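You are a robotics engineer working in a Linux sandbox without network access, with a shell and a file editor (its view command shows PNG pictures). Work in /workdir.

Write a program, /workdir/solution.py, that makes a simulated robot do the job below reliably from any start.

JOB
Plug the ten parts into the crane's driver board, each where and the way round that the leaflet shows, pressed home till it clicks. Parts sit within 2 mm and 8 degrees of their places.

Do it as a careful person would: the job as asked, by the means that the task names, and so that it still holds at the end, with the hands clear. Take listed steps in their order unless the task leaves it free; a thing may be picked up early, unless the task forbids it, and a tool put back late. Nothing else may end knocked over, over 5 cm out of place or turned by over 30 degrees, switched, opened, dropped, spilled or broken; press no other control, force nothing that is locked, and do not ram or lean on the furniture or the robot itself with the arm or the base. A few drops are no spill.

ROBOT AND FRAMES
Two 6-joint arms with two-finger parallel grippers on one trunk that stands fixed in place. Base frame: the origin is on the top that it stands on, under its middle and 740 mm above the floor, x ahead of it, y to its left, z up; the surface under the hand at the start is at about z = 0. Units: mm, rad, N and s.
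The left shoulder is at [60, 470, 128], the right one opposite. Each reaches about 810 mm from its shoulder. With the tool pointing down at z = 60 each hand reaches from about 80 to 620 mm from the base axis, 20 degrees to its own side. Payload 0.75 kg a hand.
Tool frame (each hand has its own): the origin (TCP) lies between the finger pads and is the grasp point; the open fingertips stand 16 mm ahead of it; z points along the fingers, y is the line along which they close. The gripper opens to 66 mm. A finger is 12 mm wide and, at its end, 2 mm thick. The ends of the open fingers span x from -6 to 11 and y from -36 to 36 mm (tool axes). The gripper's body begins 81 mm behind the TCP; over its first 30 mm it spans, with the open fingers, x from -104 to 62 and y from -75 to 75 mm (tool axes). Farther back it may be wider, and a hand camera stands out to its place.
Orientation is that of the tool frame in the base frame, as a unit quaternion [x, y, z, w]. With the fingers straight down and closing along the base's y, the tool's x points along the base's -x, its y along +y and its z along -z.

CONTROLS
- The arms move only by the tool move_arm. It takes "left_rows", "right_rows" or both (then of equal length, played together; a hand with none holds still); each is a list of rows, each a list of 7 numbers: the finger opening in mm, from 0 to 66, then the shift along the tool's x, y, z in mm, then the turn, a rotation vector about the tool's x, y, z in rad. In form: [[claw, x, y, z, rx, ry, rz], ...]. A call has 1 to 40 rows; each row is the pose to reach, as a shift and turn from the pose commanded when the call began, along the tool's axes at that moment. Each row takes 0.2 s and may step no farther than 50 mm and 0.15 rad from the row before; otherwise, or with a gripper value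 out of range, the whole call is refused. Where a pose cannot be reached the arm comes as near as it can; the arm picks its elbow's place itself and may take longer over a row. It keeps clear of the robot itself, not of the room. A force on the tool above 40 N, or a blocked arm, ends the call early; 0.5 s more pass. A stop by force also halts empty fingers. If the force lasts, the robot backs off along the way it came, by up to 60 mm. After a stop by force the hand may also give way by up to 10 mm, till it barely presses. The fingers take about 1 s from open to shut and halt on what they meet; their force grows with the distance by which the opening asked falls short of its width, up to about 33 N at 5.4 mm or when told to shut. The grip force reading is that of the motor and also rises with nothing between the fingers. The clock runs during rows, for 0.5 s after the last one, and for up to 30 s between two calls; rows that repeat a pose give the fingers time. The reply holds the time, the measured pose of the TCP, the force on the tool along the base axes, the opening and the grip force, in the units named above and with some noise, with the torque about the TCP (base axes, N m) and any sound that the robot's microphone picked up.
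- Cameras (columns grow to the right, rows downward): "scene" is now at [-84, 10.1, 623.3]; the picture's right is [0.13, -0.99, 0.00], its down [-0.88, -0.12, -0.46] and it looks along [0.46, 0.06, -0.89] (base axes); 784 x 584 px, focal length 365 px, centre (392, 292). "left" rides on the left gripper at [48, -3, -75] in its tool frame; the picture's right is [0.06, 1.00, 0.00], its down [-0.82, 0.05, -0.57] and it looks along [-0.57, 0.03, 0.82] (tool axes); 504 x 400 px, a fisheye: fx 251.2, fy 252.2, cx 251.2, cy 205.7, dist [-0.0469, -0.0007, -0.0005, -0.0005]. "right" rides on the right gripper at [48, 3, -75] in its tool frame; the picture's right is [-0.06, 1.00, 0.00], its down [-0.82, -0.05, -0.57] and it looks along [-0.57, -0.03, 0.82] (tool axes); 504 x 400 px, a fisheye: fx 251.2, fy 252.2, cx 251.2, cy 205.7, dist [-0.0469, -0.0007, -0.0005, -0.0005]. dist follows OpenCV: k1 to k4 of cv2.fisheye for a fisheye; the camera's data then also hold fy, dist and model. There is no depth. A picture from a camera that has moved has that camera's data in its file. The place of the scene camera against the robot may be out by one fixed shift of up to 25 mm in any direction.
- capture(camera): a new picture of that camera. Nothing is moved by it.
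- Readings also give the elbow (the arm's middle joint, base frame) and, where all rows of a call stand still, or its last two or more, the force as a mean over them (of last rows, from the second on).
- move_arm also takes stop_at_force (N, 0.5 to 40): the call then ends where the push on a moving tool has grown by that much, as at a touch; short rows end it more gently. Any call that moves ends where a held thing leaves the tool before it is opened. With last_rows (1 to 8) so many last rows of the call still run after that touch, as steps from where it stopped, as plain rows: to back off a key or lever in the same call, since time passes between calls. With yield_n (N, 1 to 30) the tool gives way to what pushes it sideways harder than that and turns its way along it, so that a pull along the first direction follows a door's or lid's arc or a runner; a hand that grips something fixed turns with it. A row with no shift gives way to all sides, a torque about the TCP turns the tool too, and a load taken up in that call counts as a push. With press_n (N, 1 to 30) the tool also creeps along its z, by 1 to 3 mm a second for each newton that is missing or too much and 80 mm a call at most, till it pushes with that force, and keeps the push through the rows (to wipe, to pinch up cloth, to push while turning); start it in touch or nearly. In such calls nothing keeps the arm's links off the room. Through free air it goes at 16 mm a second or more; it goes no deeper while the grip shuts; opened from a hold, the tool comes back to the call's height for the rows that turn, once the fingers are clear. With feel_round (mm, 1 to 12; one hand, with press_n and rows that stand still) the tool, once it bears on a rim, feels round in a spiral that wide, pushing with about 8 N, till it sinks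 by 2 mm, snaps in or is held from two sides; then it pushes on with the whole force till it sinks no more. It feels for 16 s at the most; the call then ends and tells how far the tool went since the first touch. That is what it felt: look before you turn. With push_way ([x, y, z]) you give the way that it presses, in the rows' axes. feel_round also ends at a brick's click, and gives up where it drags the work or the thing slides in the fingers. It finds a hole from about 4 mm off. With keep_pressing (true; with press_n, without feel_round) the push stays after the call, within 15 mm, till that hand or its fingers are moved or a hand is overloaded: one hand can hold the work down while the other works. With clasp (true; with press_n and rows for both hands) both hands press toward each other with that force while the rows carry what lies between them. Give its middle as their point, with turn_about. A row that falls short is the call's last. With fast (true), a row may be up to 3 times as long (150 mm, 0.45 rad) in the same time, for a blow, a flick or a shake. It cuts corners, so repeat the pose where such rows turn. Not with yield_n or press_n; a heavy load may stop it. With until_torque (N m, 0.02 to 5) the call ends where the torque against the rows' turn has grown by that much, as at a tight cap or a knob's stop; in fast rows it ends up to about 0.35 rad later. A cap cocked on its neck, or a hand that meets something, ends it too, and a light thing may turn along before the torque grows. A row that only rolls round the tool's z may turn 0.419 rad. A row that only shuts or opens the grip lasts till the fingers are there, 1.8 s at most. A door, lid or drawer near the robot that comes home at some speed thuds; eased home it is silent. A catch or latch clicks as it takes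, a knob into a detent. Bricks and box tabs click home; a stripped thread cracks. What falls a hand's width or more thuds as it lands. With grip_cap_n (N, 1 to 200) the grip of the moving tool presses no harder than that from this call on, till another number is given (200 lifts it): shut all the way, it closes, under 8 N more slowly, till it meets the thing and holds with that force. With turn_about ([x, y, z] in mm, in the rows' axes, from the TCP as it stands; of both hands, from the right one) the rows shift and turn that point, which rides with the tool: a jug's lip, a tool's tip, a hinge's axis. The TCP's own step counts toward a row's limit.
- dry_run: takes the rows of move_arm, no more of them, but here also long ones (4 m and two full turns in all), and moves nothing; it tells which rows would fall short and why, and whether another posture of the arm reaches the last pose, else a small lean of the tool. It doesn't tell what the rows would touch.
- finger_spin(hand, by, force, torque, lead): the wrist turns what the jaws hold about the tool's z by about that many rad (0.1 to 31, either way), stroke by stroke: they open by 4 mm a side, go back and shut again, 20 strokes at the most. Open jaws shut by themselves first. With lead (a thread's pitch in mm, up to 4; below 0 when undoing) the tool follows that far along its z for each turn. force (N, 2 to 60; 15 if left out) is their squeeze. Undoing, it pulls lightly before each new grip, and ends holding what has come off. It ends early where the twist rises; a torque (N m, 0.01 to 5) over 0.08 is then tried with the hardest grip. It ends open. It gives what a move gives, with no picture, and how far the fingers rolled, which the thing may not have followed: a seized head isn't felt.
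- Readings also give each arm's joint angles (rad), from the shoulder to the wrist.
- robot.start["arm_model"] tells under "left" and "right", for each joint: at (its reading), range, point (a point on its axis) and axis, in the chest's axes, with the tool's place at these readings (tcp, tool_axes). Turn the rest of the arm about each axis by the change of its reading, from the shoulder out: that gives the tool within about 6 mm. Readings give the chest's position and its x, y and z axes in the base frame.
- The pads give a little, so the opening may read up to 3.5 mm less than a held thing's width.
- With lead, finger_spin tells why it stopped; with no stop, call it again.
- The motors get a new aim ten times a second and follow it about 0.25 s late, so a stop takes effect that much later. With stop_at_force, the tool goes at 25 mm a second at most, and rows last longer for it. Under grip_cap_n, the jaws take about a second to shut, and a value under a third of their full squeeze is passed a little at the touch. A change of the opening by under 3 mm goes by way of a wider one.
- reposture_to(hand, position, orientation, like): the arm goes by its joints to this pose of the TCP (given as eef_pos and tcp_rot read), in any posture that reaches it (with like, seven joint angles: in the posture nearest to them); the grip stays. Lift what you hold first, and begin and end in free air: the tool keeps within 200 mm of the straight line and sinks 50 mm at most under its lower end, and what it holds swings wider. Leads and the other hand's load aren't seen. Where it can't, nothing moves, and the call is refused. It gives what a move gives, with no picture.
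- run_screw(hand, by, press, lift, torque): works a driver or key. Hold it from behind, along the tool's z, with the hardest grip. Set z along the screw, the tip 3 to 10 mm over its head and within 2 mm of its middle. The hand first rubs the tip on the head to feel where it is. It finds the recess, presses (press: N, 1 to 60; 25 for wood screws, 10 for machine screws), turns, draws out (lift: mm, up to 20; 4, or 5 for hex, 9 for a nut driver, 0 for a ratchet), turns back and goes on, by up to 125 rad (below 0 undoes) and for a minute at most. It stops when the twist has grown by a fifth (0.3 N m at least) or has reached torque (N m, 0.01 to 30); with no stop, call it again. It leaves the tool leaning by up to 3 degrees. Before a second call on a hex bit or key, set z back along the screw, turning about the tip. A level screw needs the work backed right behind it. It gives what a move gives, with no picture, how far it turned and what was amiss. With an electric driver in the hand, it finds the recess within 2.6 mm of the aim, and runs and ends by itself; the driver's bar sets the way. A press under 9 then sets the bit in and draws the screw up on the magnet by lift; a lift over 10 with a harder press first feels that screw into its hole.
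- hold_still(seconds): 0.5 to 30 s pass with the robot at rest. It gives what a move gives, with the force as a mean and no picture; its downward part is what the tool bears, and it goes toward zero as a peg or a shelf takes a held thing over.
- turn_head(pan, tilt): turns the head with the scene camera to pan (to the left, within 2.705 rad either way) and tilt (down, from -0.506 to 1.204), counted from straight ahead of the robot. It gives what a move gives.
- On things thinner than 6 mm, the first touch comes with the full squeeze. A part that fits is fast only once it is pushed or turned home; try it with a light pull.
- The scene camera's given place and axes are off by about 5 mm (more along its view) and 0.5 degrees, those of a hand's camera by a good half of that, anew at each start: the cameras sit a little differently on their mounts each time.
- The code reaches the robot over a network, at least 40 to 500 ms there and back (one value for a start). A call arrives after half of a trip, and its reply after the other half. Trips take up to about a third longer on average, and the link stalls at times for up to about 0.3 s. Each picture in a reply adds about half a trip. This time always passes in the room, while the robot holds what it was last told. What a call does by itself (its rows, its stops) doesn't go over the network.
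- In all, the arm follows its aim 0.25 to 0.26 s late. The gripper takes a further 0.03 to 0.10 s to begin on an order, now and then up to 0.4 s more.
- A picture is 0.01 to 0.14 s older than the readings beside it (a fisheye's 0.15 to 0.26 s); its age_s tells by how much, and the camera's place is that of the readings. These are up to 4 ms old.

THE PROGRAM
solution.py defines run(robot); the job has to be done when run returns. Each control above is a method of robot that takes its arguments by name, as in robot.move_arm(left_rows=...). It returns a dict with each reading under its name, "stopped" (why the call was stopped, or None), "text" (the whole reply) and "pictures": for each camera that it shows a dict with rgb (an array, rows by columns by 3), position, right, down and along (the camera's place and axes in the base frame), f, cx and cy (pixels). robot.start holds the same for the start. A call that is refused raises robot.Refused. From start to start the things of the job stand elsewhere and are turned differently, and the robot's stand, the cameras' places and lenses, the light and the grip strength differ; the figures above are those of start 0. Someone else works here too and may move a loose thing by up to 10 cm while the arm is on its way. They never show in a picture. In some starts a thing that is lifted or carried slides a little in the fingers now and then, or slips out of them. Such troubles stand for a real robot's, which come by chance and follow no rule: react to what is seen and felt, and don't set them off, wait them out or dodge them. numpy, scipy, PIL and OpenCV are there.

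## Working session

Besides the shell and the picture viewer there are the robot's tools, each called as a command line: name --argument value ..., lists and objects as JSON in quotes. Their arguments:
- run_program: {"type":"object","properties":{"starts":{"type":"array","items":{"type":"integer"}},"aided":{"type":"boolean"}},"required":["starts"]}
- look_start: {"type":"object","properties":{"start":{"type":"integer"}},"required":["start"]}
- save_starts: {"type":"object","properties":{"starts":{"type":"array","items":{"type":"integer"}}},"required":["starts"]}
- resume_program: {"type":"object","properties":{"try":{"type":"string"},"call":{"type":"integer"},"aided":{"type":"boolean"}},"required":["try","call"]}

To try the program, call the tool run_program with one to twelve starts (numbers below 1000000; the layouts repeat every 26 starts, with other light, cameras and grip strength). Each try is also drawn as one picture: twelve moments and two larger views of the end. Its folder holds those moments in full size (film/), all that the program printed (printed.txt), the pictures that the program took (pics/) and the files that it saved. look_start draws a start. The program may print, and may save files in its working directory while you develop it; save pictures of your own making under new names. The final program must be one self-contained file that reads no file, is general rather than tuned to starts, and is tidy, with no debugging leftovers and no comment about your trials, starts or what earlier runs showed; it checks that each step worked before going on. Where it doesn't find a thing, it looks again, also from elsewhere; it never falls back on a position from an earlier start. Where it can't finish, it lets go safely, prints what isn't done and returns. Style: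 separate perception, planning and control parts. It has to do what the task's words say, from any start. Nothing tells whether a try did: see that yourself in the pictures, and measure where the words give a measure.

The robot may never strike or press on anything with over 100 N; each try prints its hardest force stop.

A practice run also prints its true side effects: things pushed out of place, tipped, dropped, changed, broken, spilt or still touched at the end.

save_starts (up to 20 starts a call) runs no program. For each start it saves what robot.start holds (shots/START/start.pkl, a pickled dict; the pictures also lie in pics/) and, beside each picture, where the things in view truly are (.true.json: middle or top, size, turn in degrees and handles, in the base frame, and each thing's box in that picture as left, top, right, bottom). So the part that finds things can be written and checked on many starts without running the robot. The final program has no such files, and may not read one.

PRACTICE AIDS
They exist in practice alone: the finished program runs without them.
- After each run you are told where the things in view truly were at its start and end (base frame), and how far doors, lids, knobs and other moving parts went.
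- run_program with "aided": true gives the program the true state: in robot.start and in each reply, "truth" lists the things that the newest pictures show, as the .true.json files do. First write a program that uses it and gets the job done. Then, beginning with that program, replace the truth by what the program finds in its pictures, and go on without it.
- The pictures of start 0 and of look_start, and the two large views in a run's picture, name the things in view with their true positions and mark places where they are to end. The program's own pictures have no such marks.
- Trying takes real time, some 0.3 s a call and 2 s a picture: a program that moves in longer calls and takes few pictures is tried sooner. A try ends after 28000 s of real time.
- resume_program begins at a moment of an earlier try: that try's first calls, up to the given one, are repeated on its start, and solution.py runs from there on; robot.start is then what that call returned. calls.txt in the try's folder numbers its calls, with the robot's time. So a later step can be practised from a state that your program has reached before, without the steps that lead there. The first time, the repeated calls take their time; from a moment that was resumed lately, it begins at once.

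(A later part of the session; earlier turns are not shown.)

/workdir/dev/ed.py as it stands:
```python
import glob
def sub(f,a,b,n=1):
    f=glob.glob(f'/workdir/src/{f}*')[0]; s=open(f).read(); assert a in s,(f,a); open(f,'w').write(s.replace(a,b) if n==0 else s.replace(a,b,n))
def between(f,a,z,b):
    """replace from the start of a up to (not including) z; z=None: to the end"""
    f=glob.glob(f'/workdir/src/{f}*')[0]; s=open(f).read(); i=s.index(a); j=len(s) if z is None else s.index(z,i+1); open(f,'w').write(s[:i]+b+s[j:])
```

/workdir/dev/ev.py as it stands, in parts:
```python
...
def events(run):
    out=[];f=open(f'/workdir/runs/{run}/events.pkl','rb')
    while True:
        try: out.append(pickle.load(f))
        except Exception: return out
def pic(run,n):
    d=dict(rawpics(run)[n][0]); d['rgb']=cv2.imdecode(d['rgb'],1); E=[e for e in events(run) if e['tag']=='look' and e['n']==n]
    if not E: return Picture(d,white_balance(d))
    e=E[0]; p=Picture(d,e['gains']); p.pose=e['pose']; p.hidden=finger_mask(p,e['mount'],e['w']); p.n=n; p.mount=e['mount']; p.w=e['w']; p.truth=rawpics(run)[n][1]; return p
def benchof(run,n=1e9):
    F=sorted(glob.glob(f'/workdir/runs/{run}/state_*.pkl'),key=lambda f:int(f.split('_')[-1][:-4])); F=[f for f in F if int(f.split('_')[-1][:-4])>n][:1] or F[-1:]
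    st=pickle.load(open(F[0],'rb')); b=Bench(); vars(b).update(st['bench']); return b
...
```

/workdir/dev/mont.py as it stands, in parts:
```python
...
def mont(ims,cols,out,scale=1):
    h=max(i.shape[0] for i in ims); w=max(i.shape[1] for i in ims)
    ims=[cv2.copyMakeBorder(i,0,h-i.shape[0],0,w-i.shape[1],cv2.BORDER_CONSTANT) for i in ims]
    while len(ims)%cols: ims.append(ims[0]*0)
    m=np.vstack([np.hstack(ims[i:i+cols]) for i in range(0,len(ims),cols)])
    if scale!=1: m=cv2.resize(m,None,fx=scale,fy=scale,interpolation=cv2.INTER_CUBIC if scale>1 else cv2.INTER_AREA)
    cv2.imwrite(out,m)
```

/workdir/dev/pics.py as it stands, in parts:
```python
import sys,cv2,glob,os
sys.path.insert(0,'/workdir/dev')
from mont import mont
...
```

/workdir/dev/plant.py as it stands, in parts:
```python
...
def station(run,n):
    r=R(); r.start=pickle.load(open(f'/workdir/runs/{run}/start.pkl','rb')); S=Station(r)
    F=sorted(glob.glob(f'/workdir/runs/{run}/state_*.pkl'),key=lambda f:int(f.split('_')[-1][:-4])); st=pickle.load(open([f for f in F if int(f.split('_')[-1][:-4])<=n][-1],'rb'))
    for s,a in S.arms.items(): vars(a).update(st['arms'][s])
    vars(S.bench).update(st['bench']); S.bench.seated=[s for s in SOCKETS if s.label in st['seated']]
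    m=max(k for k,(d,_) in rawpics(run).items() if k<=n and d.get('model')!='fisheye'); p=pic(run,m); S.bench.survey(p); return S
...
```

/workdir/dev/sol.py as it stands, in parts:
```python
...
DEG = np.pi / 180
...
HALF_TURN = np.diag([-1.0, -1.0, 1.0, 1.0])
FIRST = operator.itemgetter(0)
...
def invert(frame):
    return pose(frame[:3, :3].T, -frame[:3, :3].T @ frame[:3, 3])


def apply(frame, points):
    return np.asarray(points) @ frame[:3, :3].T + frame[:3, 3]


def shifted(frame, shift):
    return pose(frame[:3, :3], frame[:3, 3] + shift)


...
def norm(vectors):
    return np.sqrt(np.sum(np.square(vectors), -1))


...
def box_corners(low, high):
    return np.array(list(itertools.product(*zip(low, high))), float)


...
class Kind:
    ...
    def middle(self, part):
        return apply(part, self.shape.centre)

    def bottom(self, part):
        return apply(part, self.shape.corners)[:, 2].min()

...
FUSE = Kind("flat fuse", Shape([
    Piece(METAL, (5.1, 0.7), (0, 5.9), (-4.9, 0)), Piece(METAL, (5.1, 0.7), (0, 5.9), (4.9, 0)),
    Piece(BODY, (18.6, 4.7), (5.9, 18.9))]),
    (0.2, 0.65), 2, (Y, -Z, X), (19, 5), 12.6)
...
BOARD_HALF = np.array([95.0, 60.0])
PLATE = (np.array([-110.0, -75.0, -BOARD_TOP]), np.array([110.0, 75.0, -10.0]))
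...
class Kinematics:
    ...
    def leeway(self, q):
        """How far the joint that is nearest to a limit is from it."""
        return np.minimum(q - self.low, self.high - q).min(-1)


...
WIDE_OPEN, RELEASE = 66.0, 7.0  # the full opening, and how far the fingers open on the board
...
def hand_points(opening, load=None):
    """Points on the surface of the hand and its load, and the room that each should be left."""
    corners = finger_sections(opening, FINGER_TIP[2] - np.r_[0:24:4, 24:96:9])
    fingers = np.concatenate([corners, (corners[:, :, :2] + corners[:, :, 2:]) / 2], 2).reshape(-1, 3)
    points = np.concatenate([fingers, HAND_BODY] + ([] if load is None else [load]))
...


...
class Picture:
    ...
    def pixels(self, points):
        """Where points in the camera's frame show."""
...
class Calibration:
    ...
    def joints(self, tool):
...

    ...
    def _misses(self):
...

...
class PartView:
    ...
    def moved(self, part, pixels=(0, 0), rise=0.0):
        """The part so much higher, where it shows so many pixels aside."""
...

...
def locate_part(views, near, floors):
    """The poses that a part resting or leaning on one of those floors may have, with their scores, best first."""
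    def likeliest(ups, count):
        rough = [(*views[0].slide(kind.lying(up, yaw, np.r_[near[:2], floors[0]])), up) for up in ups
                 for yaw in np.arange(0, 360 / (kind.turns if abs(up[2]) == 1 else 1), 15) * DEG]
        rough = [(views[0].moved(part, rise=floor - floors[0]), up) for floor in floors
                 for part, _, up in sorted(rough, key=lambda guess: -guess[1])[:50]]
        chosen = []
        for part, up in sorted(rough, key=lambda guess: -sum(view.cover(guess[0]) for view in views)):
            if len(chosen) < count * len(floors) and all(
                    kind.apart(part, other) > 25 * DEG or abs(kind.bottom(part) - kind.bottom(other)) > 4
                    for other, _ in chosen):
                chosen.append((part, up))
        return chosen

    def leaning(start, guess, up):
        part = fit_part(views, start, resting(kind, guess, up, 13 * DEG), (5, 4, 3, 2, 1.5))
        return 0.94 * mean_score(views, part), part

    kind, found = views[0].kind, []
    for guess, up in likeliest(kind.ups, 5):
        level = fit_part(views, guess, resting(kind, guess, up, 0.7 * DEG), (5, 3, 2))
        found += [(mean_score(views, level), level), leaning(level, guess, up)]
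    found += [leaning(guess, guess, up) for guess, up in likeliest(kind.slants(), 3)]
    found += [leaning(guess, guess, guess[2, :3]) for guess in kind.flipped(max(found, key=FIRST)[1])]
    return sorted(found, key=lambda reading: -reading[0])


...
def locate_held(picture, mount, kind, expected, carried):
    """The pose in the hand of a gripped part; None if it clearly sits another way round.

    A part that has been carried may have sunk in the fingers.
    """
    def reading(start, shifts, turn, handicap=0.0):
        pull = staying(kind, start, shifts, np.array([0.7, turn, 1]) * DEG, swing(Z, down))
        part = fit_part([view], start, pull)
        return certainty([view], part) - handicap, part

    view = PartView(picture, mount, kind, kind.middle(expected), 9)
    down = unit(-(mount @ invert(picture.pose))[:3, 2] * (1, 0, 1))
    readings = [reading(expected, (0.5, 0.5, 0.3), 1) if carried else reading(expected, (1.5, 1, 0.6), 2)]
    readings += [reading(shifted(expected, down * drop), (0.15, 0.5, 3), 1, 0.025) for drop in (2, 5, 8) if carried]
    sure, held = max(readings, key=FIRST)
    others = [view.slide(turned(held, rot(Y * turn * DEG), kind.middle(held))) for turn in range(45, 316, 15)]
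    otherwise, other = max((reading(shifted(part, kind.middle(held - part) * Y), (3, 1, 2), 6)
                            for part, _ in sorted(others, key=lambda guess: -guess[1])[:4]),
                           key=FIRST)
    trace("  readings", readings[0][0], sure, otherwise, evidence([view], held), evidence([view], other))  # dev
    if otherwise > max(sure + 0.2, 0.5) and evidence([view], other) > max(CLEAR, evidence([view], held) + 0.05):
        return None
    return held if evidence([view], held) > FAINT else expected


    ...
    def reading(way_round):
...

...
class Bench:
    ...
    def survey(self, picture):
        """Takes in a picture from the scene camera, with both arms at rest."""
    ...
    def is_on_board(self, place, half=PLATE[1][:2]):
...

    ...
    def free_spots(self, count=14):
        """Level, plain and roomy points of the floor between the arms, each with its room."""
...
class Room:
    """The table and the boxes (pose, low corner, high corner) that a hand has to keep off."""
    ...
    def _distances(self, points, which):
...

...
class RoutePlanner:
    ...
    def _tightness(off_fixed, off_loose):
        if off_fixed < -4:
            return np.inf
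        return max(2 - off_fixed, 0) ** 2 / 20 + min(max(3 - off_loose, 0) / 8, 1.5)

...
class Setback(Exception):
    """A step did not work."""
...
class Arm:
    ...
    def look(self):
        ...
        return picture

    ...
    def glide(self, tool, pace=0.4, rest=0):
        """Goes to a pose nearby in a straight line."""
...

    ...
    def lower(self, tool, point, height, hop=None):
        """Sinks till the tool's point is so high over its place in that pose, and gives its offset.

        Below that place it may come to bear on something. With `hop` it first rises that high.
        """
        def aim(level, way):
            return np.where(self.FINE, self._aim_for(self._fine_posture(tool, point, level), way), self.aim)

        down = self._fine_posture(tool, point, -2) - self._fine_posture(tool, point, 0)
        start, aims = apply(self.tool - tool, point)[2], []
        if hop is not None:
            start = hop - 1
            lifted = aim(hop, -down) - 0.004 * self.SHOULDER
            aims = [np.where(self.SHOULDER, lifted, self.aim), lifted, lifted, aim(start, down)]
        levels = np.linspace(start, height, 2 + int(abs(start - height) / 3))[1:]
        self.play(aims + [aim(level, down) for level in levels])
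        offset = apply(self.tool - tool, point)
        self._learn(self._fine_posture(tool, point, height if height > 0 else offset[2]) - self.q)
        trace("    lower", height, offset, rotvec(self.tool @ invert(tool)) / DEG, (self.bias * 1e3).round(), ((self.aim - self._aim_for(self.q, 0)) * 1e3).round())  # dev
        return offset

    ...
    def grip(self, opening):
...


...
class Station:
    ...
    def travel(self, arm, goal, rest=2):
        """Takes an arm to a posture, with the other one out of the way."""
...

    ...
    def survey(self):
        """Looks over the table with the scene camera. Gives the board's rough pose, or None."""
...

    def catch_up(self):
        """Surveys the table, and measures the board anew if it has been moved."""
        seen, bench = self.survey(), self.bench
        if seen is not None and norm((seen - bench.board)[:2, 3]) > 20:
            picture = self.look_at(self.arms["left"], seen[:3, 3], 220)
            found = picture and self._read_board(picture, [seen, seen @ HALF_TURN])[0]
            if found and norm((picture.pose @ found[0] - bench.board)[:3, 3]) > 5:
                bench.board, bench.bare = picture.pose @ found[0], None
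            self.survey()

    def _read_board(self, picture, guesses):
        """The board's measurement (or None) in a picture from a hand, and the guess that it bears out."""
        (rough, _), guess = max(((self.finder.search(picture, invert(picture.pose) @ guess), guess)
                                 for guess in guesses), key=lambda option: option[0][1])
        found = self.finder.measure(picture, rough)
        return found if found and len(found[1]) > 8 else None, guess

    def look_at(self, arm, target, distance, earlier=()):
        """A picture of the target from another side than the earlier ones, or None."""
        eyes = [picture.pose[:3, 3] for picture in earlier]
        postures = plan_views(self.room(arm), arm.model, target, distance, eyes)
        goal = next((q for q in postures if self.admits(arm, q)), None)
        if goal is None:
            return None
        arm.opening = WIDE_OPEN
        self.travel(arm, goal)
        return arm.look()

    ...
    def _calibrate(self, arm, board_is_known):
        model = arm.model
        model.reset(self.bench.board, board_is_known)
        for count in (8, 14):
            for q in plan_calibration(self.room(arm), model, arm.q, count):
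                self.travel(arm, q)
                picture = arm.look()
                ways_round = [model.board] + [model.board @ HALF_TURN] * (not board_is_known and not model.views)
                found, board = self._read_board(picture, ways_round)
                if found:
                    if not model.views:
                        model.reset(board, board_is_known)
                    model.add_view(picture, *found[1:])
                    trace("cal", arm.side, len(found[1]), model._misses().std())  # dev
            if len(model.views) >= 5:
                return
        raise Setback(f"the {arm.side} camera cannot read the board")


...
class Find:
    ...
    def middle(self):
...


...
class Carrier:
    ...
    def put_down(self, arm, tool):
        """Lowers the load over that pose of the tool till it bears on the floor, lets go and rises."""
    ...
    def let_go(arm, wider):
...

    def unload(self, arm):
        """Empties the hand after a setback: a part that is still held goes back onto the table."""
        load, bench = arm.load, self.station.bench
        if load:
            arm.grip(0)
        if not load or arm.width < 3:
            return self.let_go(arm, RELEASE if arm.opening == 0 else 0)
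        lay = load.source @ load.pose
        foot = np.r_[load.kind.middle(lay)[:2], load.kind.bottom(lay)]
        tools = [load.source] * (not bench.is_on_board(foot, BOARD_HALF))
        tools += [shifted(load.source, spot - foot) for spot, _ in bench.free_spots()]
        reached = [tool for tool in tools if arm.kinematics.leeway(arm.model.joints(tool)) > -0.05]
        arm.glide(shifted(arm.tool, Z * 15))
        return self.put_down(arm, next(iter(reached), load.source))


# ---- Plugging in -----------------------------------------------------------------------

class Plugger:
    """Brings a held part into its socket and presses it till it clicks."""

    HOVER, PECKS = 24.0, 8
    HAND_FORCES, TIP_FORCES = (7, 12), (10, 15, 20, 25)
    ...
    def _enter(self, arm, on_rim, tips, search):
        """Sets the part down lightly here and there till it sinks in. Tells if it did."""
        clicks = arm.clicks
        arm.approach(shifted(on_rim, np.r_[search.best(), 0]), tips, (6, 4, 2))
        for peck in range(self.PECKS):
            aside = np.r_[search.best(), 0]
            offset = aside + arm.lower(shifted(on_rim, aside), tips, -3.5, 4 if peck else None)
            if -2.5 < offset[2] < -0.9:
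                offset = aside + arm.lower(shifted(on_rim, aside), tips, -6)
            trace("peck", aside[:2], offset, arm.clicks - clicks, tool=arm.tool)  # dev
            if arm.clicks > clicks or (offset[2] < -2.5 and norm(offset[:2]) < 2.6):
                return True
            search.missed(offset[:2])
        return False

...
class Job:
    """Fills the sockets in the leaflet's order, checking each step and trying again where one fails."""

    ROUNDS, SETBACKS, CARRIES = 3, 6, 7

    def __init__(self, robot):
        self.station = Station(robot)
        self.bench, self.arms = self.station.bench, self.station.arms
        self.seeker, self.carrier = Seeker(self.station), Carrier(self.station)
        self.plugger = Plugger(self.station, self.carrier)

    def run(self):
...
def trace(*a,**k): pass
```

```bash
cd /workdir && cat >> dev/creep.py <<'E'
print('--- consecutive')
rad=np.array([0.7,-0.7]); tan=np.array([0.7,0.7])
for a,b in((6,4),(4,2),(2,-3.5),(-3.5,-3.5)):
    m=(P[:-1,0]==a)&(P[1:,0]==b)&(P[1:,1]==P[:-1,1]+1); A,B=P[:-1][m],P[1:][m]
    for nm,d in(('rad',rad),('tan',tan)):
        x,y=A[:,2:4]@d,B[:,2:4]@d; f=np.polyfit(x,y,1); print(a,b,m.sum(),nm,'prev %.2f+-%.2f next %.2f+-%.2f'%(x.mean(),x.std(),y.mean(),y.std()),f,'resid %.2f'%np.std(y-np.polyval(f,x)))
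    Xs=np.c_[np.ones(len(A)),A[:,2:4]@rad,A[:,4],A[:,[6,7,9]],A[:,[12,13,15]]]; y=B[:,2:4]@rad; c=np.linalg.lstsq(Xs,y,rcond=None)[0]; print('    full',c,np.std(y-Xs@c).round(2))
    Xs=np.c_[np.ones(len(A)),A[:,2:4]@tan,A[:,[5,8]],A[:,[11,14]]]; y=B[:,2:4]@tan; c=np.linalg.lstsq(Xs,y,rcond=None)[0]; print('    full tan',c,np.std(y-Xs@c).round(2))
E
./py dev/creep.py '0[12][690]_*' 2>/dev/null | sed -n '/consecutive/,$p'
```

```text
--- consecutive
6 4 347 rad prev -0.67+-0.87 next 0.45+-0.96 [-0.31  0.25] resid 0.92
6 4 347 tan prev 0.13+-0.66 next 0.02+-0.48 [-0.03  0.03] resid 0.48
    full [ 0.11 -0.11  0.13  0.02  0.07 -0.11 -0.05 -0.11  0.03] 0.74
    full tan [ 0.04  0.06 -0.14 -0.    0.14 -0.  ] 0.44
4 2 347 rad prev 0.45+-0.96 next 0.83+-0.89 [0.49 0.61] resid 0.76
4 2 347 tan prev 0.02+-0.48 next 0.01+-0.46 [0.37 0.  ] resid 0.43
    full [-1.65  0.63 -0.23 -0.19  0.02 -0.01  0.16 -0.08 -0.08] 0.65
    full tan [ 0.05  0.36 -0.13 -0.    0.12  0.01] 0.39
2 -3.5 347 rad prev 0.83+-0.89 next 0.75+-0.75 [-0.04  0.79] resid 0.75
2 -3.5 347 tan prev 0.01+-0.46 next -0.05+-0.45 [ 0.14 -0.05] resid 0.45
    full [-1.65  0.03 -0.05 -0.16 -0.01 -0.13  0.14 -0.07  0.01] 0.6
    full tan [-0.01  0.14 -0.06  0.04  0.07 -0.01] 0.42
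-3.5 -3.5 222 rad prev 0.76+-1.06 next 0.08+-0.94 [-0.13  0.18] resid 0.93
-3.5 -3.5 222 tan prev 0.04+-0.63 next -0.01+-0.62 [-0.16 -0.  ] resid 0.61
    full [ 0.25 -0.03  0.   -0.03  0.04 -0.16 -0.   -0.18 -0.02] 0.7
    full tan [ 0.04 -0.13 -0.07  0.04  0.2  -0.01] 0.52
```

```bash
cd /workdir && cat src/21_table.py; grep -n " plan " runs/020_start26/trace.txt | cut -c1-130
```

```text
# ---- The table as a whole --------------------------------------------------------------

def tint(rgb):
    """Red less green and green less blue, as shares of the brightness."""
    rgb = np.asarray(rgb, np.float32)
    return -np.diff(rgb) / (rgb.max(-1, keepdims=True) + 8)


def ramp(values, zero, one):
    return np.clip((values - zero) / (one - zero), 0, 1)


def disc(diameter):
    return cv2.getStructuringElement(cv2.MORPH_ELLIPSE, (int(diameter) | 1,) * 2)


def opened(mask, diameter):
    return cv2.morphologyEx(mask.astype(np.uint8), cv2.MORPH_OPEN, disc(diameter)) > 0


def grown(mask, diameter):
    return cv2.dilate(mask.astype(np.uint8), disc(diameter)) > 0


def patches(mask, least=1):
    """The connected patches of a mask with at least so many cells, the largest first."""
    _, labels, stats, _ = cv2.connectedComponentsWithStats(mask.astype(np.uint8))
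    sizes = stats[1:, cv2.CC_STAT_AREA]
    return (labels == label + 1 for label in np.argsort(-sizes) if sizes[label] >= least)


class TableView:
    """A picture flattened onto the table: what is wood, what is mat, and what lies on them."""

    CELL = 2.0
    HUES = {  # per kind: the middle and half width of its hue in degrees, least saturation, area
        PROCESSOR: (220, 22, 0.2, 650), AMPLIFIER: (0, 16, 0.3, 170), DISPLAY: (282, 28, 0.17, 400),
        FUSE: (53, 11, 0.15, 250), SHORT_PLUG: (120, 42, 0.18, 250), LONG_PLUG: (120, 42, 0.18, 400),
        RELAY: (24, 11, 0.5, 700)}

    def __init__(self, picture, low=(-30, -560), high=(730, 560), height=8.0):
        xs, ys = (np.arange(a, b, self.CELL) for a, b in zip(low, high))
        self.picture = picture
        self.places = np.stack(np.broadcast_arrays(xs[:, None], ys[None], height), -1)
        pixels = picture.pixels(apply(invert(picture.pose), self.places))
        self.seen = picture.shows(pixels)
        self.rgb = sample(cv2.GaussianBlur(picture.rgb, (0, 0), 0.6), pixels)
        self.hue, self.saturation, value = cv2.split(cv2.cvtColor(self.rgb.astype(np.float32), cv2.COLOR_RGB2HSV))
        self.chroma = chroma(self.rgb)
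        red, yellow = np.moveaxis(self.chroma, 2, 0)
        burnt = sample(picture.burnt.astype(np.float32), pixels) > 0.2
        wooden = self.seen & (np.abs(yellow - 0.38) < 0.22) & (red < 0.4) & ((red > 0.08) | burnt)
        self.light = value / (np.median(value[wooden]) if wooden.mean() > 0.05 else np.percentile(value, 75) + 1)
        self.wood = wooden & (self.light > 0.45)
        self.pale = self.seen & (np.abs(yellow - 0.04) < 0.12) & (np.abs(red - 0.15) < 0.25) & (self.light > 0.72)
        self.pink = self.seen & (np.abs(yellow - 0.04) < 0.12) & (np.abs(red - 0.27) < 0.12) & (self.light > 0.55)
        self.bulky = opened(~self.wood & ~self.pink & ~(self.pale & burnt), 50 / self.CELL)
        around = cv2.medianBlur(self.rgb, 35)
        unlike_around = ramp(norm(self.chroma - chroma(around)), 0.04, 0.12)
        unlike_table = ramp(box_distance(self.chroma, np.array([0.2, 0.0]), np.array([0.28, 0.42])), 0.07, 0.14)
        shade = value / (around.max(2) + 1.0) - 0.22 * ramp(self.saturation, 0.24, 0.16)
        self.odd = np.maximum(unlike_around * unlike_table, ramp(shade, 0.65, 0.5))
        self.odd *= self.seen & ~grown(self.bulky, 3)

    def covered_by(self, block, margin=0.0):
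        frame, low, high = block
        return box_distance(apply(invert(frame), self.places)[..., :2], low[:2], high[:2]) < margin

    def behind(self, blocks, margin):
        """The cells that those boxes hide from the camera."""
        hidden = np.zeros(self.seen.size, bool)
        for frame, low, high in blocks:
            hidden |= hidden_by(apply(invert(frame), self.places.reshape(-1, 3)),
                                (invert(frame) @ self.picture.pose)[:3, 3], [low - margin], [high + margin])
        return hidden.reshape(self.seen.shape)

    def changed_since(self, earlier):
        """How much each cell has changed since an earlier picture of the same camera."""
        pixels = self.picture.pixels(apply(invert(self.picture.pose), self.places))
        before = sample(cv2.GaussianBlur(earlier.rgb, (0, 0), 0.6), pixels).astype(np.float32)
        before *= np.median((self.rgb[self.wood] + 1.0) / (before[self.wood] + 1), axis=0)
        return ramp(norm(self.rgb - before), 18, 40) * self.seen

    def _area(self, share, spread):
        """The square mm of a map's cells round each cell."""
        return cv2.GaussianBlur(share.astype(np.float32), (0, 0), spread / self.CELL) * 2 * np.pi * spread ** 2

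    def _coloured(self, kind):
        hue, half, least, _ = self.HUES[kind]
        return (ramp(np.abs((self.hue - hue + 180) % 360 - 180), half + 3, half - 3)
                * ramp(self.saturation, least, least + 0.12))

    def likeness(self, kind, odd):
        """For each cell how much it looks like the middle of such a part, from 0 to about 1."""
        def compact(share, full):
            spread = 0.35 * np.sqrt(full) + 2
            return np.tanh(2.5 * (self._area(odd * share, spread) - self._area(odd * share, 2.5 * spread) / 4) / full)

        def rivals(*kinds):
            return self._area(odd * sum(map(self._coloured, kinds)), 11) / 120

        dark = ramp(self.light, 0.6, 0.45) * ramp(self.saturation, 0.6, 0.45)
        if kind is KNOB:
            grey = ramp(self.saturation, 0.24, 0.15) * ramp(self.light, 0.35, 0.5) * ramp(self.light, 1.25, 1.0)
            return compact(grey, 400) - rivals(PROCESSOR, AMPLIFIER, DISPLAY) - self._area(self.light < 0.35, 14) / 300
        likeness = compact(self._coloured(kind), self.HUES[kind][3])
        if kind in (SHORT_PLUG, LONG_PLUG):
            size = cv2.dilate(self._area(odd * self._coloured(kind), 18), disc(15))
            likeness *= 1 - 0.5 * (ramp(size, 200, 500) if kind is SHORT_PLUG else ramp(size, 500, 200))
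        elif kind is AMPLIFIER:  # from below it is dark
            likeness = np.maximum(likeness, 0.6 * compact(dark, 350)) - rivals(DISPLAY, PROCESSOR, LONG_PLUG)
            likeness -= np.maximum(rivals(RELAY) - 0.5, 0) / 2
        elif kind is FUSE:  # the display has a yellow tab
            likeness -= rivals(DISPLAY)
        return likeness

    def sightings(self, kind, odd, least=0.1):
        """Places where such a part may lie, with their likeness, the likeliest first."""
        likeness = self.likeness(kind, odd)
        peaks = (likeness >= cv2.dilate(likeness, disc(24 / self.CELL))) & (likeness > least)
        return sorted(zip(self.places[peaks], likeness[peaks]), key=lambda sighting: -sighting[1])

    def _box_round(self, mask, height, inset=0.0):
        centre, size, angle = cv2.minAreaRect(self.places[mask][:, :2].astype(np.float32))
        half = np.maximum(np.divide(size, 2) - inset, 2)
        return pose(rot(Z * angle * DEG), (*centre, 0)), np.r_[-half, 0], np.r_[half, height]

    def small_things(self, odd):
        """Boxes round the small things that stand out."""
        return [self._box_round(patch, 26, 2) for patch in patches(opened(odd > 0.6, 3), 110 / self.CELL ** 2)]

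    def heap(self):
        """Boxes for the blue cloth, which is highest in its middle."""
        blue = opened((np.abs(self.hue - 208) < 22) & (self.saturation > 0.25), 22 / self.CELL)
        cloth = next(patches(blue, 5000 / self.CELL ** 2), blue & False)
        inside = cv2.distanceTransform(cloth.astype(np.uint8), cv2.DIST_L2, 3) * self.CELL
        some = np.s_[::12, ::12]
        return cloth, [(pose(shift=(*place[:2], 0)), np.array([-12, -12, 0]), np.array([12, 12, min(1.6 * depth, 90)]))
                       for place, depth in zip(self.places[some].reshape(-1, 3), inside[some].ravel()) if depth > 12]

    def mat(self):
        """The pose of the pink mat's top, or None."""
        for mask in (self.pink | self.pale, self.pink):
            for patch in patches(opened(mask, 16 / self.CELL), 2 * MAT_HALF.prod() / self.CELL ** 2):
                frame, _, half = self._box_round(patch, 0)
                if np.abs(half[:2] - MAT_HALF).max() < 16:
                    return frame @ pose(rot(Z * 90 * DEG * (half[1] > half[0])), Z * MAT_TOP)
        return None

    def leaflet(self, elsewhere):
        """The cells that the leaflet hides, and its two leaves; the front one leans back from its foot."""
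        paper = grown(opened(self.pale & ~self.pink & ~elsewhere, 8 / self.CELL), 3)
        patch = next(patches(paper & (self.places[..., 0] > 380) & (self.places[..., 0] < 660)), paper)
        columns = np.flatnonzero(patch.any(0))
        foot = self.places[patch.argmax(0)[columns], columns, :2]
        if len(foot) < 100:
            return patch & False, []
        votes = []
        for yaw in np.arange(-15, 15.1, 0.5) * DEG:
            ahead, aside = (foot @ rot(Z * yaw)[:2, :2]).T
            on_line = np.abs(ahead - np.median(ahead)) < 3
            votes.append((on_line.sum(), yaw, np.median(ahead), aside[on_line].min(initial=0), aside[on_line].max(initial=0)))
        _, yaw, ahead, right, left = max(votes)
        frame = pose(rot(Z * yaw)) @ pose(shift=(ahead + 4, 0, 0))
        ahead, aside, _ = np.moveaxis(apply(invert(frame), self.places), 2, 0)
        spread = 1 + np.maximum(ahead, 0) / 900
        hidden = (ahead > -8) & (aside > right * spread - 8) & (aside < left * spread + 8)
        return hidden, [(frame @ pose(rot(Y * LEAFLET_LEAN)), np.array([0, right, 0]), np.array([40, left, 330])),
                        (frame, np.array([160, right, 0]), np.array([200, left, 265]))]
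19:42 77s plan left final [0.00 0.00 1.00] w 20 along [-0.00 0.00 -1.00] [0.00 0.00 -1.00]
72:95 147s plan right [202 72 8.5] [0.00 -1.00 0.00] w 22 along [-0.00 1.00 -0.00] [0.09 0.14 -0.99]
97:127 181s plan left [202 72 11.7] [-0.00 0.00 1.00] w 22 along [0.00 0.77 -0.64] [0.56 -0.33 -0.76]
121:157 216s plan left final [-0.00 -0.00 1.00] w 22 along [0.00 -0.00 -1.00] [-0.00 -0.00 -1.00]
159:198 262s plan left final [0.00 0.00 1.00] w 17 along [0.00 -0.00 -1.00] [-0.00 0.00 -1.00]
197:245 331s plan right [204 50 8.3] [-0.00 0.00 1.00] w 38 along [0.00 0.00 -1.00] [-0.00 -0.01 -1.00]
220:275 368s plan left final [-0.00 0.00 1.00] w 38 along [0.00 -0.00 -1.00] [-0.00 -0.00 -1.00]
251:311 411s plan right [206 48.0 2.35] [0.00 1.00 0.00] w 19 along [-0.00 -0.97 0.24] [0.21 0.13 -0.97]
275:342 444s plan left final [0.00 0.00 1.00] w 19 along [0.00 -0.64 -0.77] [-0.39 -0.66 -0.64]
304:376 490s plan left final [0.00 -0.00 1.00] w 14 along [-0.00 0.00 -1.00] [0.00 -0.00 -1.00]
339:413 536s plan right [206 48.0 10.4] [-0.00 0.00 1.00] w 28.4 along [-0.00 -0.77 -0.64] [-0.04 0.64 -0.76]
365:446 577s plan left final [-0.00 0.00 1.00] w 14 along [-0.00 0.00 -1.00] [-0.00 0.00 -1.00]
394:480 617s plan left final [-0.00 0.00 1.00] w 14 along [0.00 -0.00 -1.00] [0.01 0.01 -1.00]
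424:516 661s plan left final [0.00 -0.00 1.00] w 28 along [-0.00 -0.00 -1.00] [-0.00 0.00 -1.00]
450:548 706s plan left final [-0.00 0.00 1.00] w 19 along [-0.00 -0.00 -1.00] [-0.00 0.00 -1.00]
```

```bash
cd /workdir && cat > dev/shirt.py <<'E'
from ev import *
np.set_printoptions(precision=1,suppress=True,linewidth=200)
for r in sorted(glob.glob('/workdir/runs/'+sys.argv[1])):
    run=r.split('/')[-1]; b=benchof(run); R=Room(b.heap); out=[]
    for e in events(run):
        if e['tag']=='look':
            T=e['pose']@invert(e['mount']); pts,needs=hand_points(e['w']); P=apply(T,pts); g=R._distances(P,np.s_[:]).min(0)
            if g.min()<20: out.append((e['n'],int(g.min()),P[g.argmin()].astype(int).tolist()))
    print(run,max(h[2][2] for h in b.heap).round(),out)
E
./py dev/shirt.py '0[12][90]_*' | cut -c1-220; cat > /tmp/v.py <<'E'
from ev import *
ims=[]
for run,ns in(('020_start26',(411,413,415,422)),):
    b=benchof(run)
    for e in events(run):
        if e['tag']=='look' and 410<e['n']<425:
            p=pic(run,e['n']); im=np.ascontiguousarray(p.rgb[...,::-1].astype(np.uint8))
            for f,lo,hi in b.heap:
                x=p.pixels(apply(invert(p.pose)@f,Z*hi[2])); cv2.circle(im,tuple(int(v) for v in x),2,(0,255,255),-1)
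            ims.append(im)
mont(ims,2,'/tmp/a.png')
E
cp /tmp/v.py dev/_v.py; ./py dev/_v.py
```

```text
019_start1 90 [(417, 19, [247, -265, 97])]
019_start21 90 [(404, 15, [318, -347, 56]), (408, 4, [326, -351, 44]), (415, 11, [316, -344, 43]), (472, 13, [253, -322, 49])]
019_start22 90 [(146, 15, [315, -273, 96]), (152, 8, [314, -253, 53]), (159, 11, [286, -285, 101]), (370, -8, [281, -316, 62]), (380, -9, [283, -298, 59]), (387, -11, [258, -248, 34])]
019_start23 90 []
019_start24 90 [(53, 18, [277, -373, 104])]
019_start25 90 [(40, 17, [311, -245, 69]), (44, 8, [281, -253, 70]), (52, 11, [278, -235, 57])]
019_start29 90 [(169, 19, [239, -289, 28]), (440, 18, [395, -383, 70]), (447, 6, [396, -381, 39])]
019_start30 90 []
019_start41 90 []
019_start42 90 []
019_start44 90 []
019_start6 90 []
020_start26 90 [(415, -11, [282, -343, 65]), (422, -10, [280, -343, 33])]
020_start28 90 []
020_start31 90 [(152, 12, [419, -249, 23])]
020_start33 90 []
020_start34 90 []
020_start35 90 []
020_start36 90 []
020_start38 90 []
020_start40 90 [(71, 19, [308, -254, 88]), (75, 13, [279, -203, 37]), (82, 15, [295, -259, 90])]
020_start46 90 []
020_start47 90 [(348, 17, [296, -363, 79]), (352, 5, [327, -350, 40]), (359, 11, [316, -345, 43]), (452, 10, [252, -325, 48]), (459, 18, [243, -314, 51])]
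020_start67 90 []
```

View /tmp/a.png

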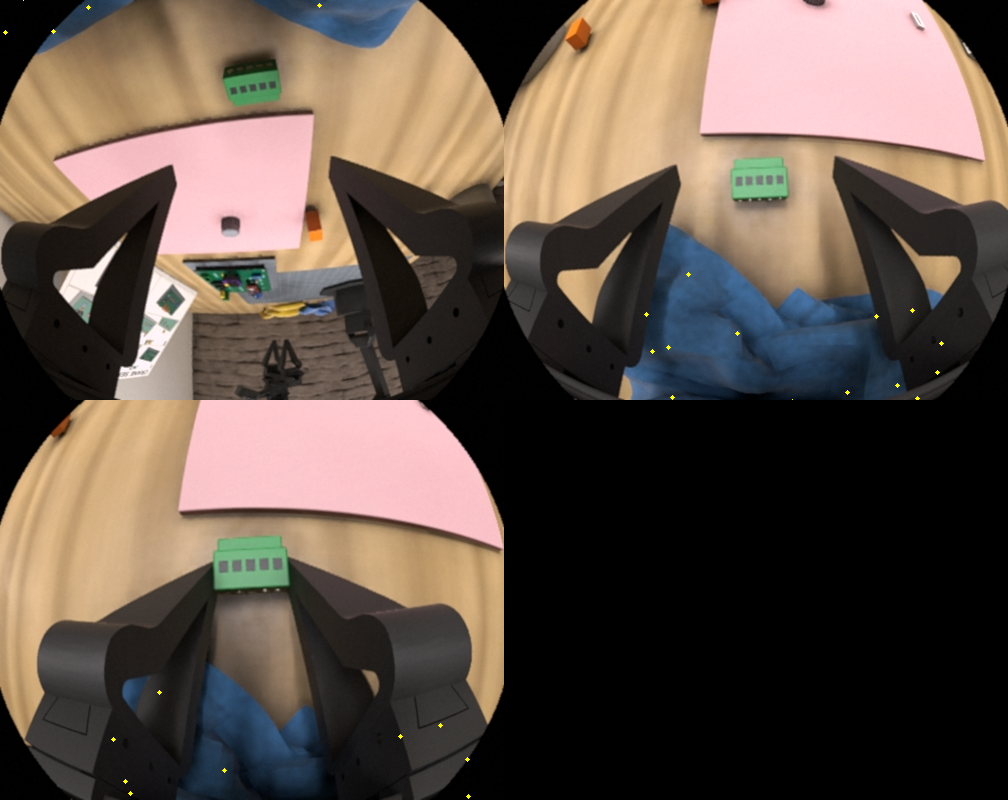

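```bash
cd /workdir && cat src/22_board.py src/23_calibration.py; cat runs/0{19,20}_*/trace.txt | grep " board " | awk '{print $4}' | sort -n | uniq -c | tr '\n' ';'; cat runs/0{16,19,20}_*/trace.txt | grep " cal " | awk '{print $6}' | sort -n | tail -3
```

```text
# ---- The board -----------------------------------------------------------------------

class BoardFinder:
    """Measures the board's pose in a picture by its white print."""

    MARGIN = 30  # mm round the board in flattened views

    def __init__(self):
        width, height = (2 * BOARD_HALF * PRINT_SCALE + 1).astype(int)
        bits = np.unpackbits(np.frombuffer(zlib.decompress(base64.b64decode(PRINTED_WORDS)), np.uint8))
        ink = np.pad(bits[:width * height].reshape(height, width), self.MARGIN * PRINT_SCALE)
        ink = ink.astype(np.float32)
        rows, columns = np.indices(ink.shape)
        for column, row in self._cell(np.array(PRINTED_DOTS)):
            ink += 0.8 * np.clip(PRINT_SCALE + 0.5 - np.hypot(columns - column, rows - row), 0, 1)
        self.ink = cv2.GaussianBlur(ink, (0, 0), 1.8)
        self.marks = ([(np.array(at, float), (7, 3.5)) for at in WORD_PATCHES]
                      + [(np.array(at), (2.5, 2.5)) for at in PRINTED_DOTS])

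    def _cell(self, points):
        return (points * [1, -1] + BOARD_HALF + self.MARGIN) * PRINT_SCALE

    @staticmethod
    def _flatten(picture, grey, board_in_camera, centre, half, scale=PRINT_SCALE):
        """The bright strokes of a piece of the board, as seen from straight above."""
        xs, ys = (np.arange(-round(h * scale), round(h * scale) + 1) / scale for h in half)
        grid = np.stack(np.broadcast_arrays(centre[0] + xs[None], centre[1] - ys[:, None], 0), -1)
        flat = sample(grey, picture.pixels(apply(board_in_camera, grid)), cv2.INTER_CUBIC)
        return cv2.morphologyEx(flat, cv2.MORPH_TOPHAT, np.ones((int(5 * scale) | 1,) * 2, np.uint8))

    def _match(self, picture, grey, board_in_camera, marks, reach, least):
        """Board points, their pixels and their match scores."""
        found = []
        for at, half in marks:
            size = tuple(2 * round(h * PRINT_SCALE) + 1 for h in half)
            template = cv2.getRectSubPix(self.ink, size, tuple(self._cell(at)))
            flat = self._flatten(picture, grey, board_in_camera, at, np.add(half, reach))
            scores = cv2.matchTemplate(flat, template, cv2.TM_CCOEFF_NORMED)
            _, best, _, (i, j) = cv2.minMaxLoc(scores)
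            if best > least and flat.max() > 12 and 0 < min(i, j) and max(i, j) < len(scores) - 1:
                cell = np.array([i + peak_offset(*scores[j, i - 1:i + 2]),
                                 j + peak_offset(*scores[j - 1:j + 2, i])])
                seen = at + (cell - len(scores) // 2) * [1, -1] / PRINT_SCALE
                found.append([*at, 0, *picture.pixels(apply(board_in_camera, [*seen, 0])), best])
        found = np.reshape(found, (-1, 6))
        return found[:, :3], found[:, 3:5], found[:, 5]

    def search(self, picture, board_in_camera):
        """A rough pose near the guess, within the margin and some degrees, and its score."""
        grey = picture.rgb.min(2).astype(np.float32)
        edge = self.MARGIN * PRINT_SCALE
        template = cv2.GaussianBlur(self.ink, (0, 0), 5)[edge:-edge:PRINT_SCALE, edge:-edge:PRINT_SCALE]
        best = (-1, board_in_camera)
        for turn, depth in itertools.product(np.arange(-9, 10, 3) * DEG, (0.94, 1, 1.06)):
            guess = pose(board_in_camera[:3, :3] @ rot(Z * turn), board_in_camera[:3, 3] * depth)
            flat = self._flatten(picture, grey, guess, (0, 0), BOARD_HALF + self.MARGIN, 1)
            scores = cv2.matchTemplate(cv2.GaussianBlur(flat, (0, 0), 1), template, cv2.TM_CCOEFF_NORMED)
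            _, score, _, (i, j) = cv2.minMaxLoc(scores)
            if score > best[0]:
                best = (score, guess @ pose(shift=(i - self.MARGIN, self.MARGIN - j, 0)))
        return best[1], best[0]

    def measure(self, picture, guess, doubt=(5, 3 * DEG), blocks=(), reach=6):
        """The board's pose in the camera, with the points and pixels that bear it out, or None.

        `doubt` tells how far the camera may be from the guess, `blocks` are boxes (pose on the
        board, low corner, high corner) that may hide the print.
        """
        grey = picture.rgb.min(2).astype(np.float32)
        trust = np.repeat(0.15 / np.array(doubt), 3)
        board_in_camera = guess
        corners = np.array([[[*(at + np.multiply(half, side)), 0] for side in
                             ((-1, -1), (-1, 1), (1, -1), (1, 1), (0, 0))] for at, half in self.marks])
        for radius, least in ((reach, 0.62), (1.5, 0.7), (1, 0.75)):
            clear = picture.shows(picture.pixels(apply(board_in_camera, corners)), 0)
            for frame, low, high in blocks:
                clear &= ~hidden_by(apply(invert(frame), corners.reshape(-1, 3)),
                                    invert(board_in_camera @ frame)[:3, 3], [low], [high]).reshape(-1, 5)
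            marks = [mark for mark, free in zip(self.marks, clear.all(1))
                     if free and (radius < 3.5 or mark[1][0] > 3)]
            points, pixels, scores = self._match(picture, grey, board_in_camera, marks, radius, least)
            if len(points) < 3:
                return None
            for spread in np.geomspace(2 * radius, 0.25 * radius, 7):
                shown, motion = picture.motion(board_in_camera, points)
                miss = norm(pixels - shown)
                weight = np.repeat((scores - 0.5) * 2.5 / np.hypot(1, miss / spread), 2)
                camera = invert(board_in_camera)
                lever = np.block([[EYE, np.cross(EYE, camera[:3, 3]).T], [0 * EYE, EYE]])
                back = lever @ difference(board_in_camera, guess)
                step = np.linalg.lstsq(np.r_[motion.reshape(-1, 6) * weight[:, None], lever * trust[:, None]],
                                       np.r_[(pixels - shown).ravel() * weight, back * trust], rcond=None)[0]
                board_in_camera = board_in_camera @ nudge(step)
        good = miss < 0.5
        if good.sum() < max(4, 0.6 * len(good)):
            return None
        return board_in_camera, points[good], pixels[good]


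def rough_board(picture):
    """The board's pose from the largest green patch, up to a half turn, or None."""
    red, green, blue = cv2.GaussianBlur(picture.rgb, (0, 0), 1).astype(float).transpose(2, 0, 1)
    mask = ((green > 1.35 * red + 5) & (green > 1.05 * blue)).astype(np.uint8)
    mask = cv2.morphologyEx(mask, cv2.MORPH_CLOSE, np.ones((3, 3), np.uint8))
    outlines = cv2.findContours(mask, cv2.RETR_EXTERNAL, cv2.CHAIN_APPROX_NONE)[0]
    for outline in sorted(outlines, key=cv2.contourArea, reverse=True)[:3]:
        points = picture.on_level(outline[:, 0], BOARD_TOP)[:, :2].astype(np.float32)
        centre, size, angle = cv2.minAreaRect(points)
        if np.allclose(sorted(size, reverse=True), 2 * BOARD_HALF, atol=22):
            return pose(rot(Z * (angle + 90 * (size[1] > size[0])) * DEG), [*centre, BOARD_TOP])
    return None


# ---- Calibration -----------------------------------------------------------------------

class Calibration:
    """The true poses of a hand and its camera, from readings that are a little off.

    The errors are the six joint zeros, the seat of the arm, the mount of the camera, and where
    on the table the board was taken to lie. They are fitted to views of the board.
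    """

    PIXEL_NOISE, JOINT_NOISE = 0.4, 0.001

    def __init__(self, kinematics, read_mount):
        self.kinematics, self.read_mount = kinematics, read_mount
        self.reset(np.eye(4), False)

    def reset(self, board, board_is_known):
        seat, lie = ((8, 8, 2.5, 0.008, 0.008, 0.01), (0.01, 0.01, 1e-5)) if board_is_known else (
            (5, 5, 2.5, 0.008, 0.008, 0.006), (15, 15, 0.03))
        self.doubt = np.r_[[0.008] * 3, [0.04] * 3, seat, 4, 4, 7, [0.018] * 3, lie]
        self.first_board, self.views = board, []
        self._take(np.zeros(len(self.doubt)))

    def _take(self, errors):
        """Adopts errors, given as multiples of their doubts."""
        self.errors = errors
        self.zeros, seat, mount, lie = np.split(errors * self.doubt, [6, 12, 18])
        shoulder = pose(shift=self.kinematics.shoulder)
        self.seat = shoulder @ nudge(seat) @ invert(shoulder)
        self.mount = self.read_mount @ nudge(mount)
        self.board = self.first_board @ pose(rot(Z * lie[2]), (*lie[:2], 0))

    def tool(self, q):
        return self.seat @ self.kinematics.forward(q + self.zeros)

    def joints(self, tool):
        return self.kinematics.inverse(invert(self.seat) @ tool) - self.zeros

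    def lever(self, q):
        """How far the fingers' ends sink for each rad that the shoulder turns."""
        reach = apply(self.tool(q), FINGER_TIP) - self.kinematics.shoulder
        return max(reach @ [np.cos(q[0]), np.sin(q[0]), 0], 100)

    def joints_of(self, picture):
        return self.kinematics.inverse(picture.read_pose @ invert(self.read_mount))

    def _rates(self, function):
        """A function of the errors, and how it changes with them."""
        errors, changed = self.errors, []
        for step in np.eye(len(errors)):
            self._take(errors + 1e-3 * step)
            changed.append(function())
        self._take(errors)
        value = function()
        return value, np.moveaxis(changed - value, 0, -1) * 1e3

    def _shown(self, q, picture, points):
        return picture.pixels(apply(invert(self.tool(q) @ self.mount) @ self.board, points)).ravel()

    def _misses(self):
        return np.concatenate([weights @ (self._shown(*view) - pixels) for *view, pixels, weights in self.views])

    def add_view(self, picture, points, pixels):
        """Fits the errors anew with a view of these board points."""
        q = self.joints_of(picture)
        jitter = [self._shown(q + step, picture, points) for step in self.JOINT_NOISE * np.eye(6)]
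        jitter -= self._shown(q, picture, points)
        noise = jitter.T @ jitter + self.PIXEL_NOISE ** 2 * np.eye(pixels.size)
        self.views.append((q, picture, points, pixels.ravel(), np.linalg.inv(np.linalg.cholesky(noise))))
        for _ in range(3):
            miss, rates = self._rates(self._misses)
            self._take(self.errors - np.linalg.lstsq(
                np.r_[rates, np.eye(len(self.errors))], np.r_[miss, self.errors], rcond=None)[0])

    def most_telling(self, postures, count):
        """The indices of those postures whose views together tell most about the errors."""
        def seen():
            return [invert(self.tool(q) @ self.mount) @ self.board for q in postures]
        before = seen()
        rates = self._rates(lambda: np.array([difference(a, b) for a, b in zip(before, seen())]))[1]
        blur = np.array([norm(frame[:3, 3]) / 200 for frame in before]) ** 2
        rates /= blur[:, None, None] * np.repeat([0.3, 0.003], 3)[:, None]
        gains, known, chosen = rates.transpose(0, 2, 1) @ rates, np.eye(len(self.errors)), []
        for _ in range(min(count, len(postures))):
            chosen.append(np.argmax(np.linalg.slogdet(known + gains)[1]))
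            known, gains[chosen[-1]] = known + gains[chosen[-1]], 0
        return chosen


def finger_mask(picture, mount, opening):
    """Where the own fingers are in a picture from the hand."""
    mask = np.zeros(picture.rgb.shape[:2], np.uint8)
    for finger in picture.pixels(apply(invert(mount), finger_sections(opening, np.linspace(15.8, -81, 14)))):
        for near, far in zip(finger, finger[1:]):
            cv2.fillConvexPoly(mask, cv2.convexHull(np.rint(np.r_[near, far]).astype(np.int32)), 1)
    return cv2.dilate(mask, np.ones((3, 3), np.uint8))
      2 5;      6 7;      5 8;     17 9;     16 10;     21 11;     22 12;     10 13;      4 14;      1 15;      1 16;      3 17;      2 19;      1 20;      2 21;      9 22;     10 23;     12 24;     17 25;     17 26;     23 27;     20 28;     13 29;     14 30;      6 31;0.39
0.40
0.40
```

```bash
cd /workdir && cat > /tmp/e.py <<'E'
import sys; sys.path.insert(0,'/workdir/dev')
from ed import *
sub('40','''height if height > 0 else offset[2]) - self.q)''','''height if height > 0 else min(offset[2], 1)) - self.q)''')
sub('31',''' + min(max(3 - off_loose, 0) / 8, 1.5)''',''' + max(3 - off_loose, 0) / 8''')
between('41','    def catch_up(self):','    def _read_board','''    def catch_up(self):
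        """Surveys the table, and measures the board anew if it has been moved."""
        seen, board = self.survey(), self.bench.board
        if seen is not None and (norm((seen - board)[:2, 3]) > 20 or abs(seen[:3, 0] @ board[:3, 1]) > 6 * DEG):
            self.find_board([seen, seen @ HALF_TURN])
            self.survey()

    def find_board(self, guesses):
        """Looks for the board from above, near those poses, and tells if it is there."""
        picture = self.look_at(self.arms["left"], guesses[0][:3, 3], 220)
        found = picture and self._read_board(picture, guesses)[0]
        if found:
            board = picture.pose @ found[0]
            if norm(apply(board - self.bench.board, box_corners(*PLATE))).max() > 3:
                self.bench.board, self.bench.bare = board, None
            trace("find_board", board[:3, 3], self.bench.bare is None)  # dev
        return bool(found)

''')
sub('41','''        arm.opening = WIDE_OPEN
        self.travel(arm, goal)
        return arm.look()''','''        if not arm.load:
            arm.opening = WIDE_OPEN
        self.travel(arm, goal)
        return arm.look()''')
sub('41','''            if len(model.views) >= 5:
                return
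''','''            if len(model.views) >= 5 and model.misfit() < 1:
                return
''')
sub('41','model._misses().std())  # dev','model.misfit())  # dev')
sub('23','''    def add_view(self''','''    def misfit(self):
        """How badly the views agree with each other, as a multiple of their noise."""
        return self._misses().std()

    def add_view(self''')
sub('44','''        if found:
            self.bench.board = picture.pose @ found[0]
''','''        if found:
            self.bench.board = picture.pose @ found[0]
        elif self.station.find_board([board]):
            self.station.travel(arm, arm.model.joints(self.bench.board @ hover @ invert(load.pose)))
        else:
            raise Setback("the board is not where it was")
''')
sub('44','''        """Sets the part down lightly here and there till it sinks in. Tells if it did."""
        clicks = arm.clicks
''','''        """Sets the part down lightly here and there till it sinks in, not beside the socket. Tells if it did."""
        clicks, beside = arm.clicks, 1.9 if arm.load.kind is FUSE else 2.6
''')
sub('44','norm(offset[:2]) < 2.6):','norm(offset[:2]) < beside):')
sub('45','ROUNDS, SETBACKS, CARRIES = 3, 6, 7','ROUNDS, SETBACKS, CARRIES = 3, 8, 7')
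between('43','    def unload(self, arm):',None,'''    def unload(self, arm):
        """Empties the hand after a setback: a part that is still held goes back onto the table."""
        if arm.load:
            arm.grip(0)
        if arm.load and arm.width > 3:
            arm.glide(shifted(arm.tool, Z * 15))
            self.put_down(arm, self._way_back(arm))
        else:
            self.let_go(arm, RELEASE if arm.opening == 0 else 0)

    def _way_back(self, arm):
        """The tool's pose for laying the load down as it lay: where it came from, unless that is the board."""
        load, bench = arm.load, self.station.bench
        lay = load.source @ load.pose
        foot = np.r_[load.kind.middle(lay)[:2], load.kind.bottom(lay)]
        if bench.is_on_board(foot, BOARD_HALF):
            for spot, _ in bench.free_spots():
                tool = shifted(load.source, spot - foot)
                if arm.kinematics.leeway(arm.model.joints(tool)) > -0.05:
                    return tool
        return load.source
''')
sub('24','''                            for part, _ in sorted(others, key=lambda guess: -guess[1])[:4]),
                           key=FIRST)''','''                            for part, _ in sorted(others, key=lambda guess: -guess[1])[:4]), key=FIRST)''')
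sub('24','sorted(found, key=lambda reading: -reading[0])','sorted(found, key=FIRST, reverse=True)')
E
python3 /tmp/e.py; grep -n "bare" src/*.py | cut -c1-160; cat dev/plant.py | head -40
```

```text
src/24_parts.py:83:        if self.kind is KNOB:  # its bare metal mirrors the grey room above and, dimly, the floor
src/25_bench.py:12:        self.bare = None  # a picture with nothing loose on the board
src/25_bench.py:38:        self.bare = self.bare or picture
src/25_bench.py:40:        self.odd = np.maximum(view.odd * self.open, view.changed_since(self.bare) * on_board)
src/41_handling.py:86:                self.bench.board, self.bench.bare = board, None
src/41_handling.py:87:            trace("find_board", board[:3, 3], self.bench.bare is None)  # dev
"""replay planning: ./py dev/plant.py 'glob' [all]"""
from ev import *
import sol
class R: pass
def station(run,n):
    r=R(); r.start=pickle.load(open(f'/workdir/runs/{run}/start.pkl','rb')); S=Station(r)
    F=sorted(glob.glob(f'/workdir/runs/{run}/state_*.pkl'),key=lambda f:int(f.split('_')[-1][:-4])); st=pickle.load(open([f for f in F if int(f.split('_')[-1][:-4])<=n][-1],'rb'))
    for s,a in S.arms.items(): vars(a).update(st['arms'][s])
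    vars(S.bench).update(st['bench']); S.bench.seated=[s for s in SOCKETS if s.label in st['seated']]
    m=max(k for k,(d,_) in rawpics(run).items() if k<=n and d.get('model')!='fisheye'); p=pic(run,m); S.bench.survey(p); return S
if __name__=='__main__':
  cnt=[0]; ch=RoutePlanner._cheapest
  def c2(s,c): cnt[0]+=1; s.last=ch(s,c); return s.last
  RoutePlanner._cheapest=c2; T=[]
  for r in sorted(glob.glob('/workdir/runs/'+sys.argv[1])):
    run=r.split('/')[-1]; done=set()
    for e in events(run):
        if e['tag']=='=====': sock=[s for s in SOCKETS if s.label==e['a'][0]][0]
        if e['tag']=='examine': ex=e
        if (e['tag']=='PRINT' and 'no hand' in e['a'][0] or e['tag']=='plan' and len(sys.argv)>2) and sock.label not in done:
            done.add(sock.label); S=station(run,ex['n']); b=S.bench; k=sock.kind; P=[pic(run,n) for n in ex['views']]
            b.revise(k.middle(ex['part']),neighbours_of([PartView(p,p.pose,k,k.middle(ex['part'])) for p in P],ex['part']))
            t0=time.time(); cnt[0]=0
            pl=RoutePlanner(sock,b.board,{s:a.model for s,a in S.arms.items()},{s:Room(S.fixed_blocks(a)) for s,a in S.arms.items()},Room(b.loose_blocks()+ROBOT_BLOCKS),b.free_spots())
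            m=next(pl.first_moves(ex['part'],list(S.arms),[]),None); T.append(time.time()-t0)
            if len(sys.argv)<3 or m is None or cnt[0]>15: print(run,sock.label,cnt[0],'%.1fs'%T[-1],m and (m.side,k.middle(m.goal).round(),m.goal[2,:3].round()),pl.last[0] if len(pl.last)==2 else len(pl.last))
  print(len(T),np.mean(T))
```

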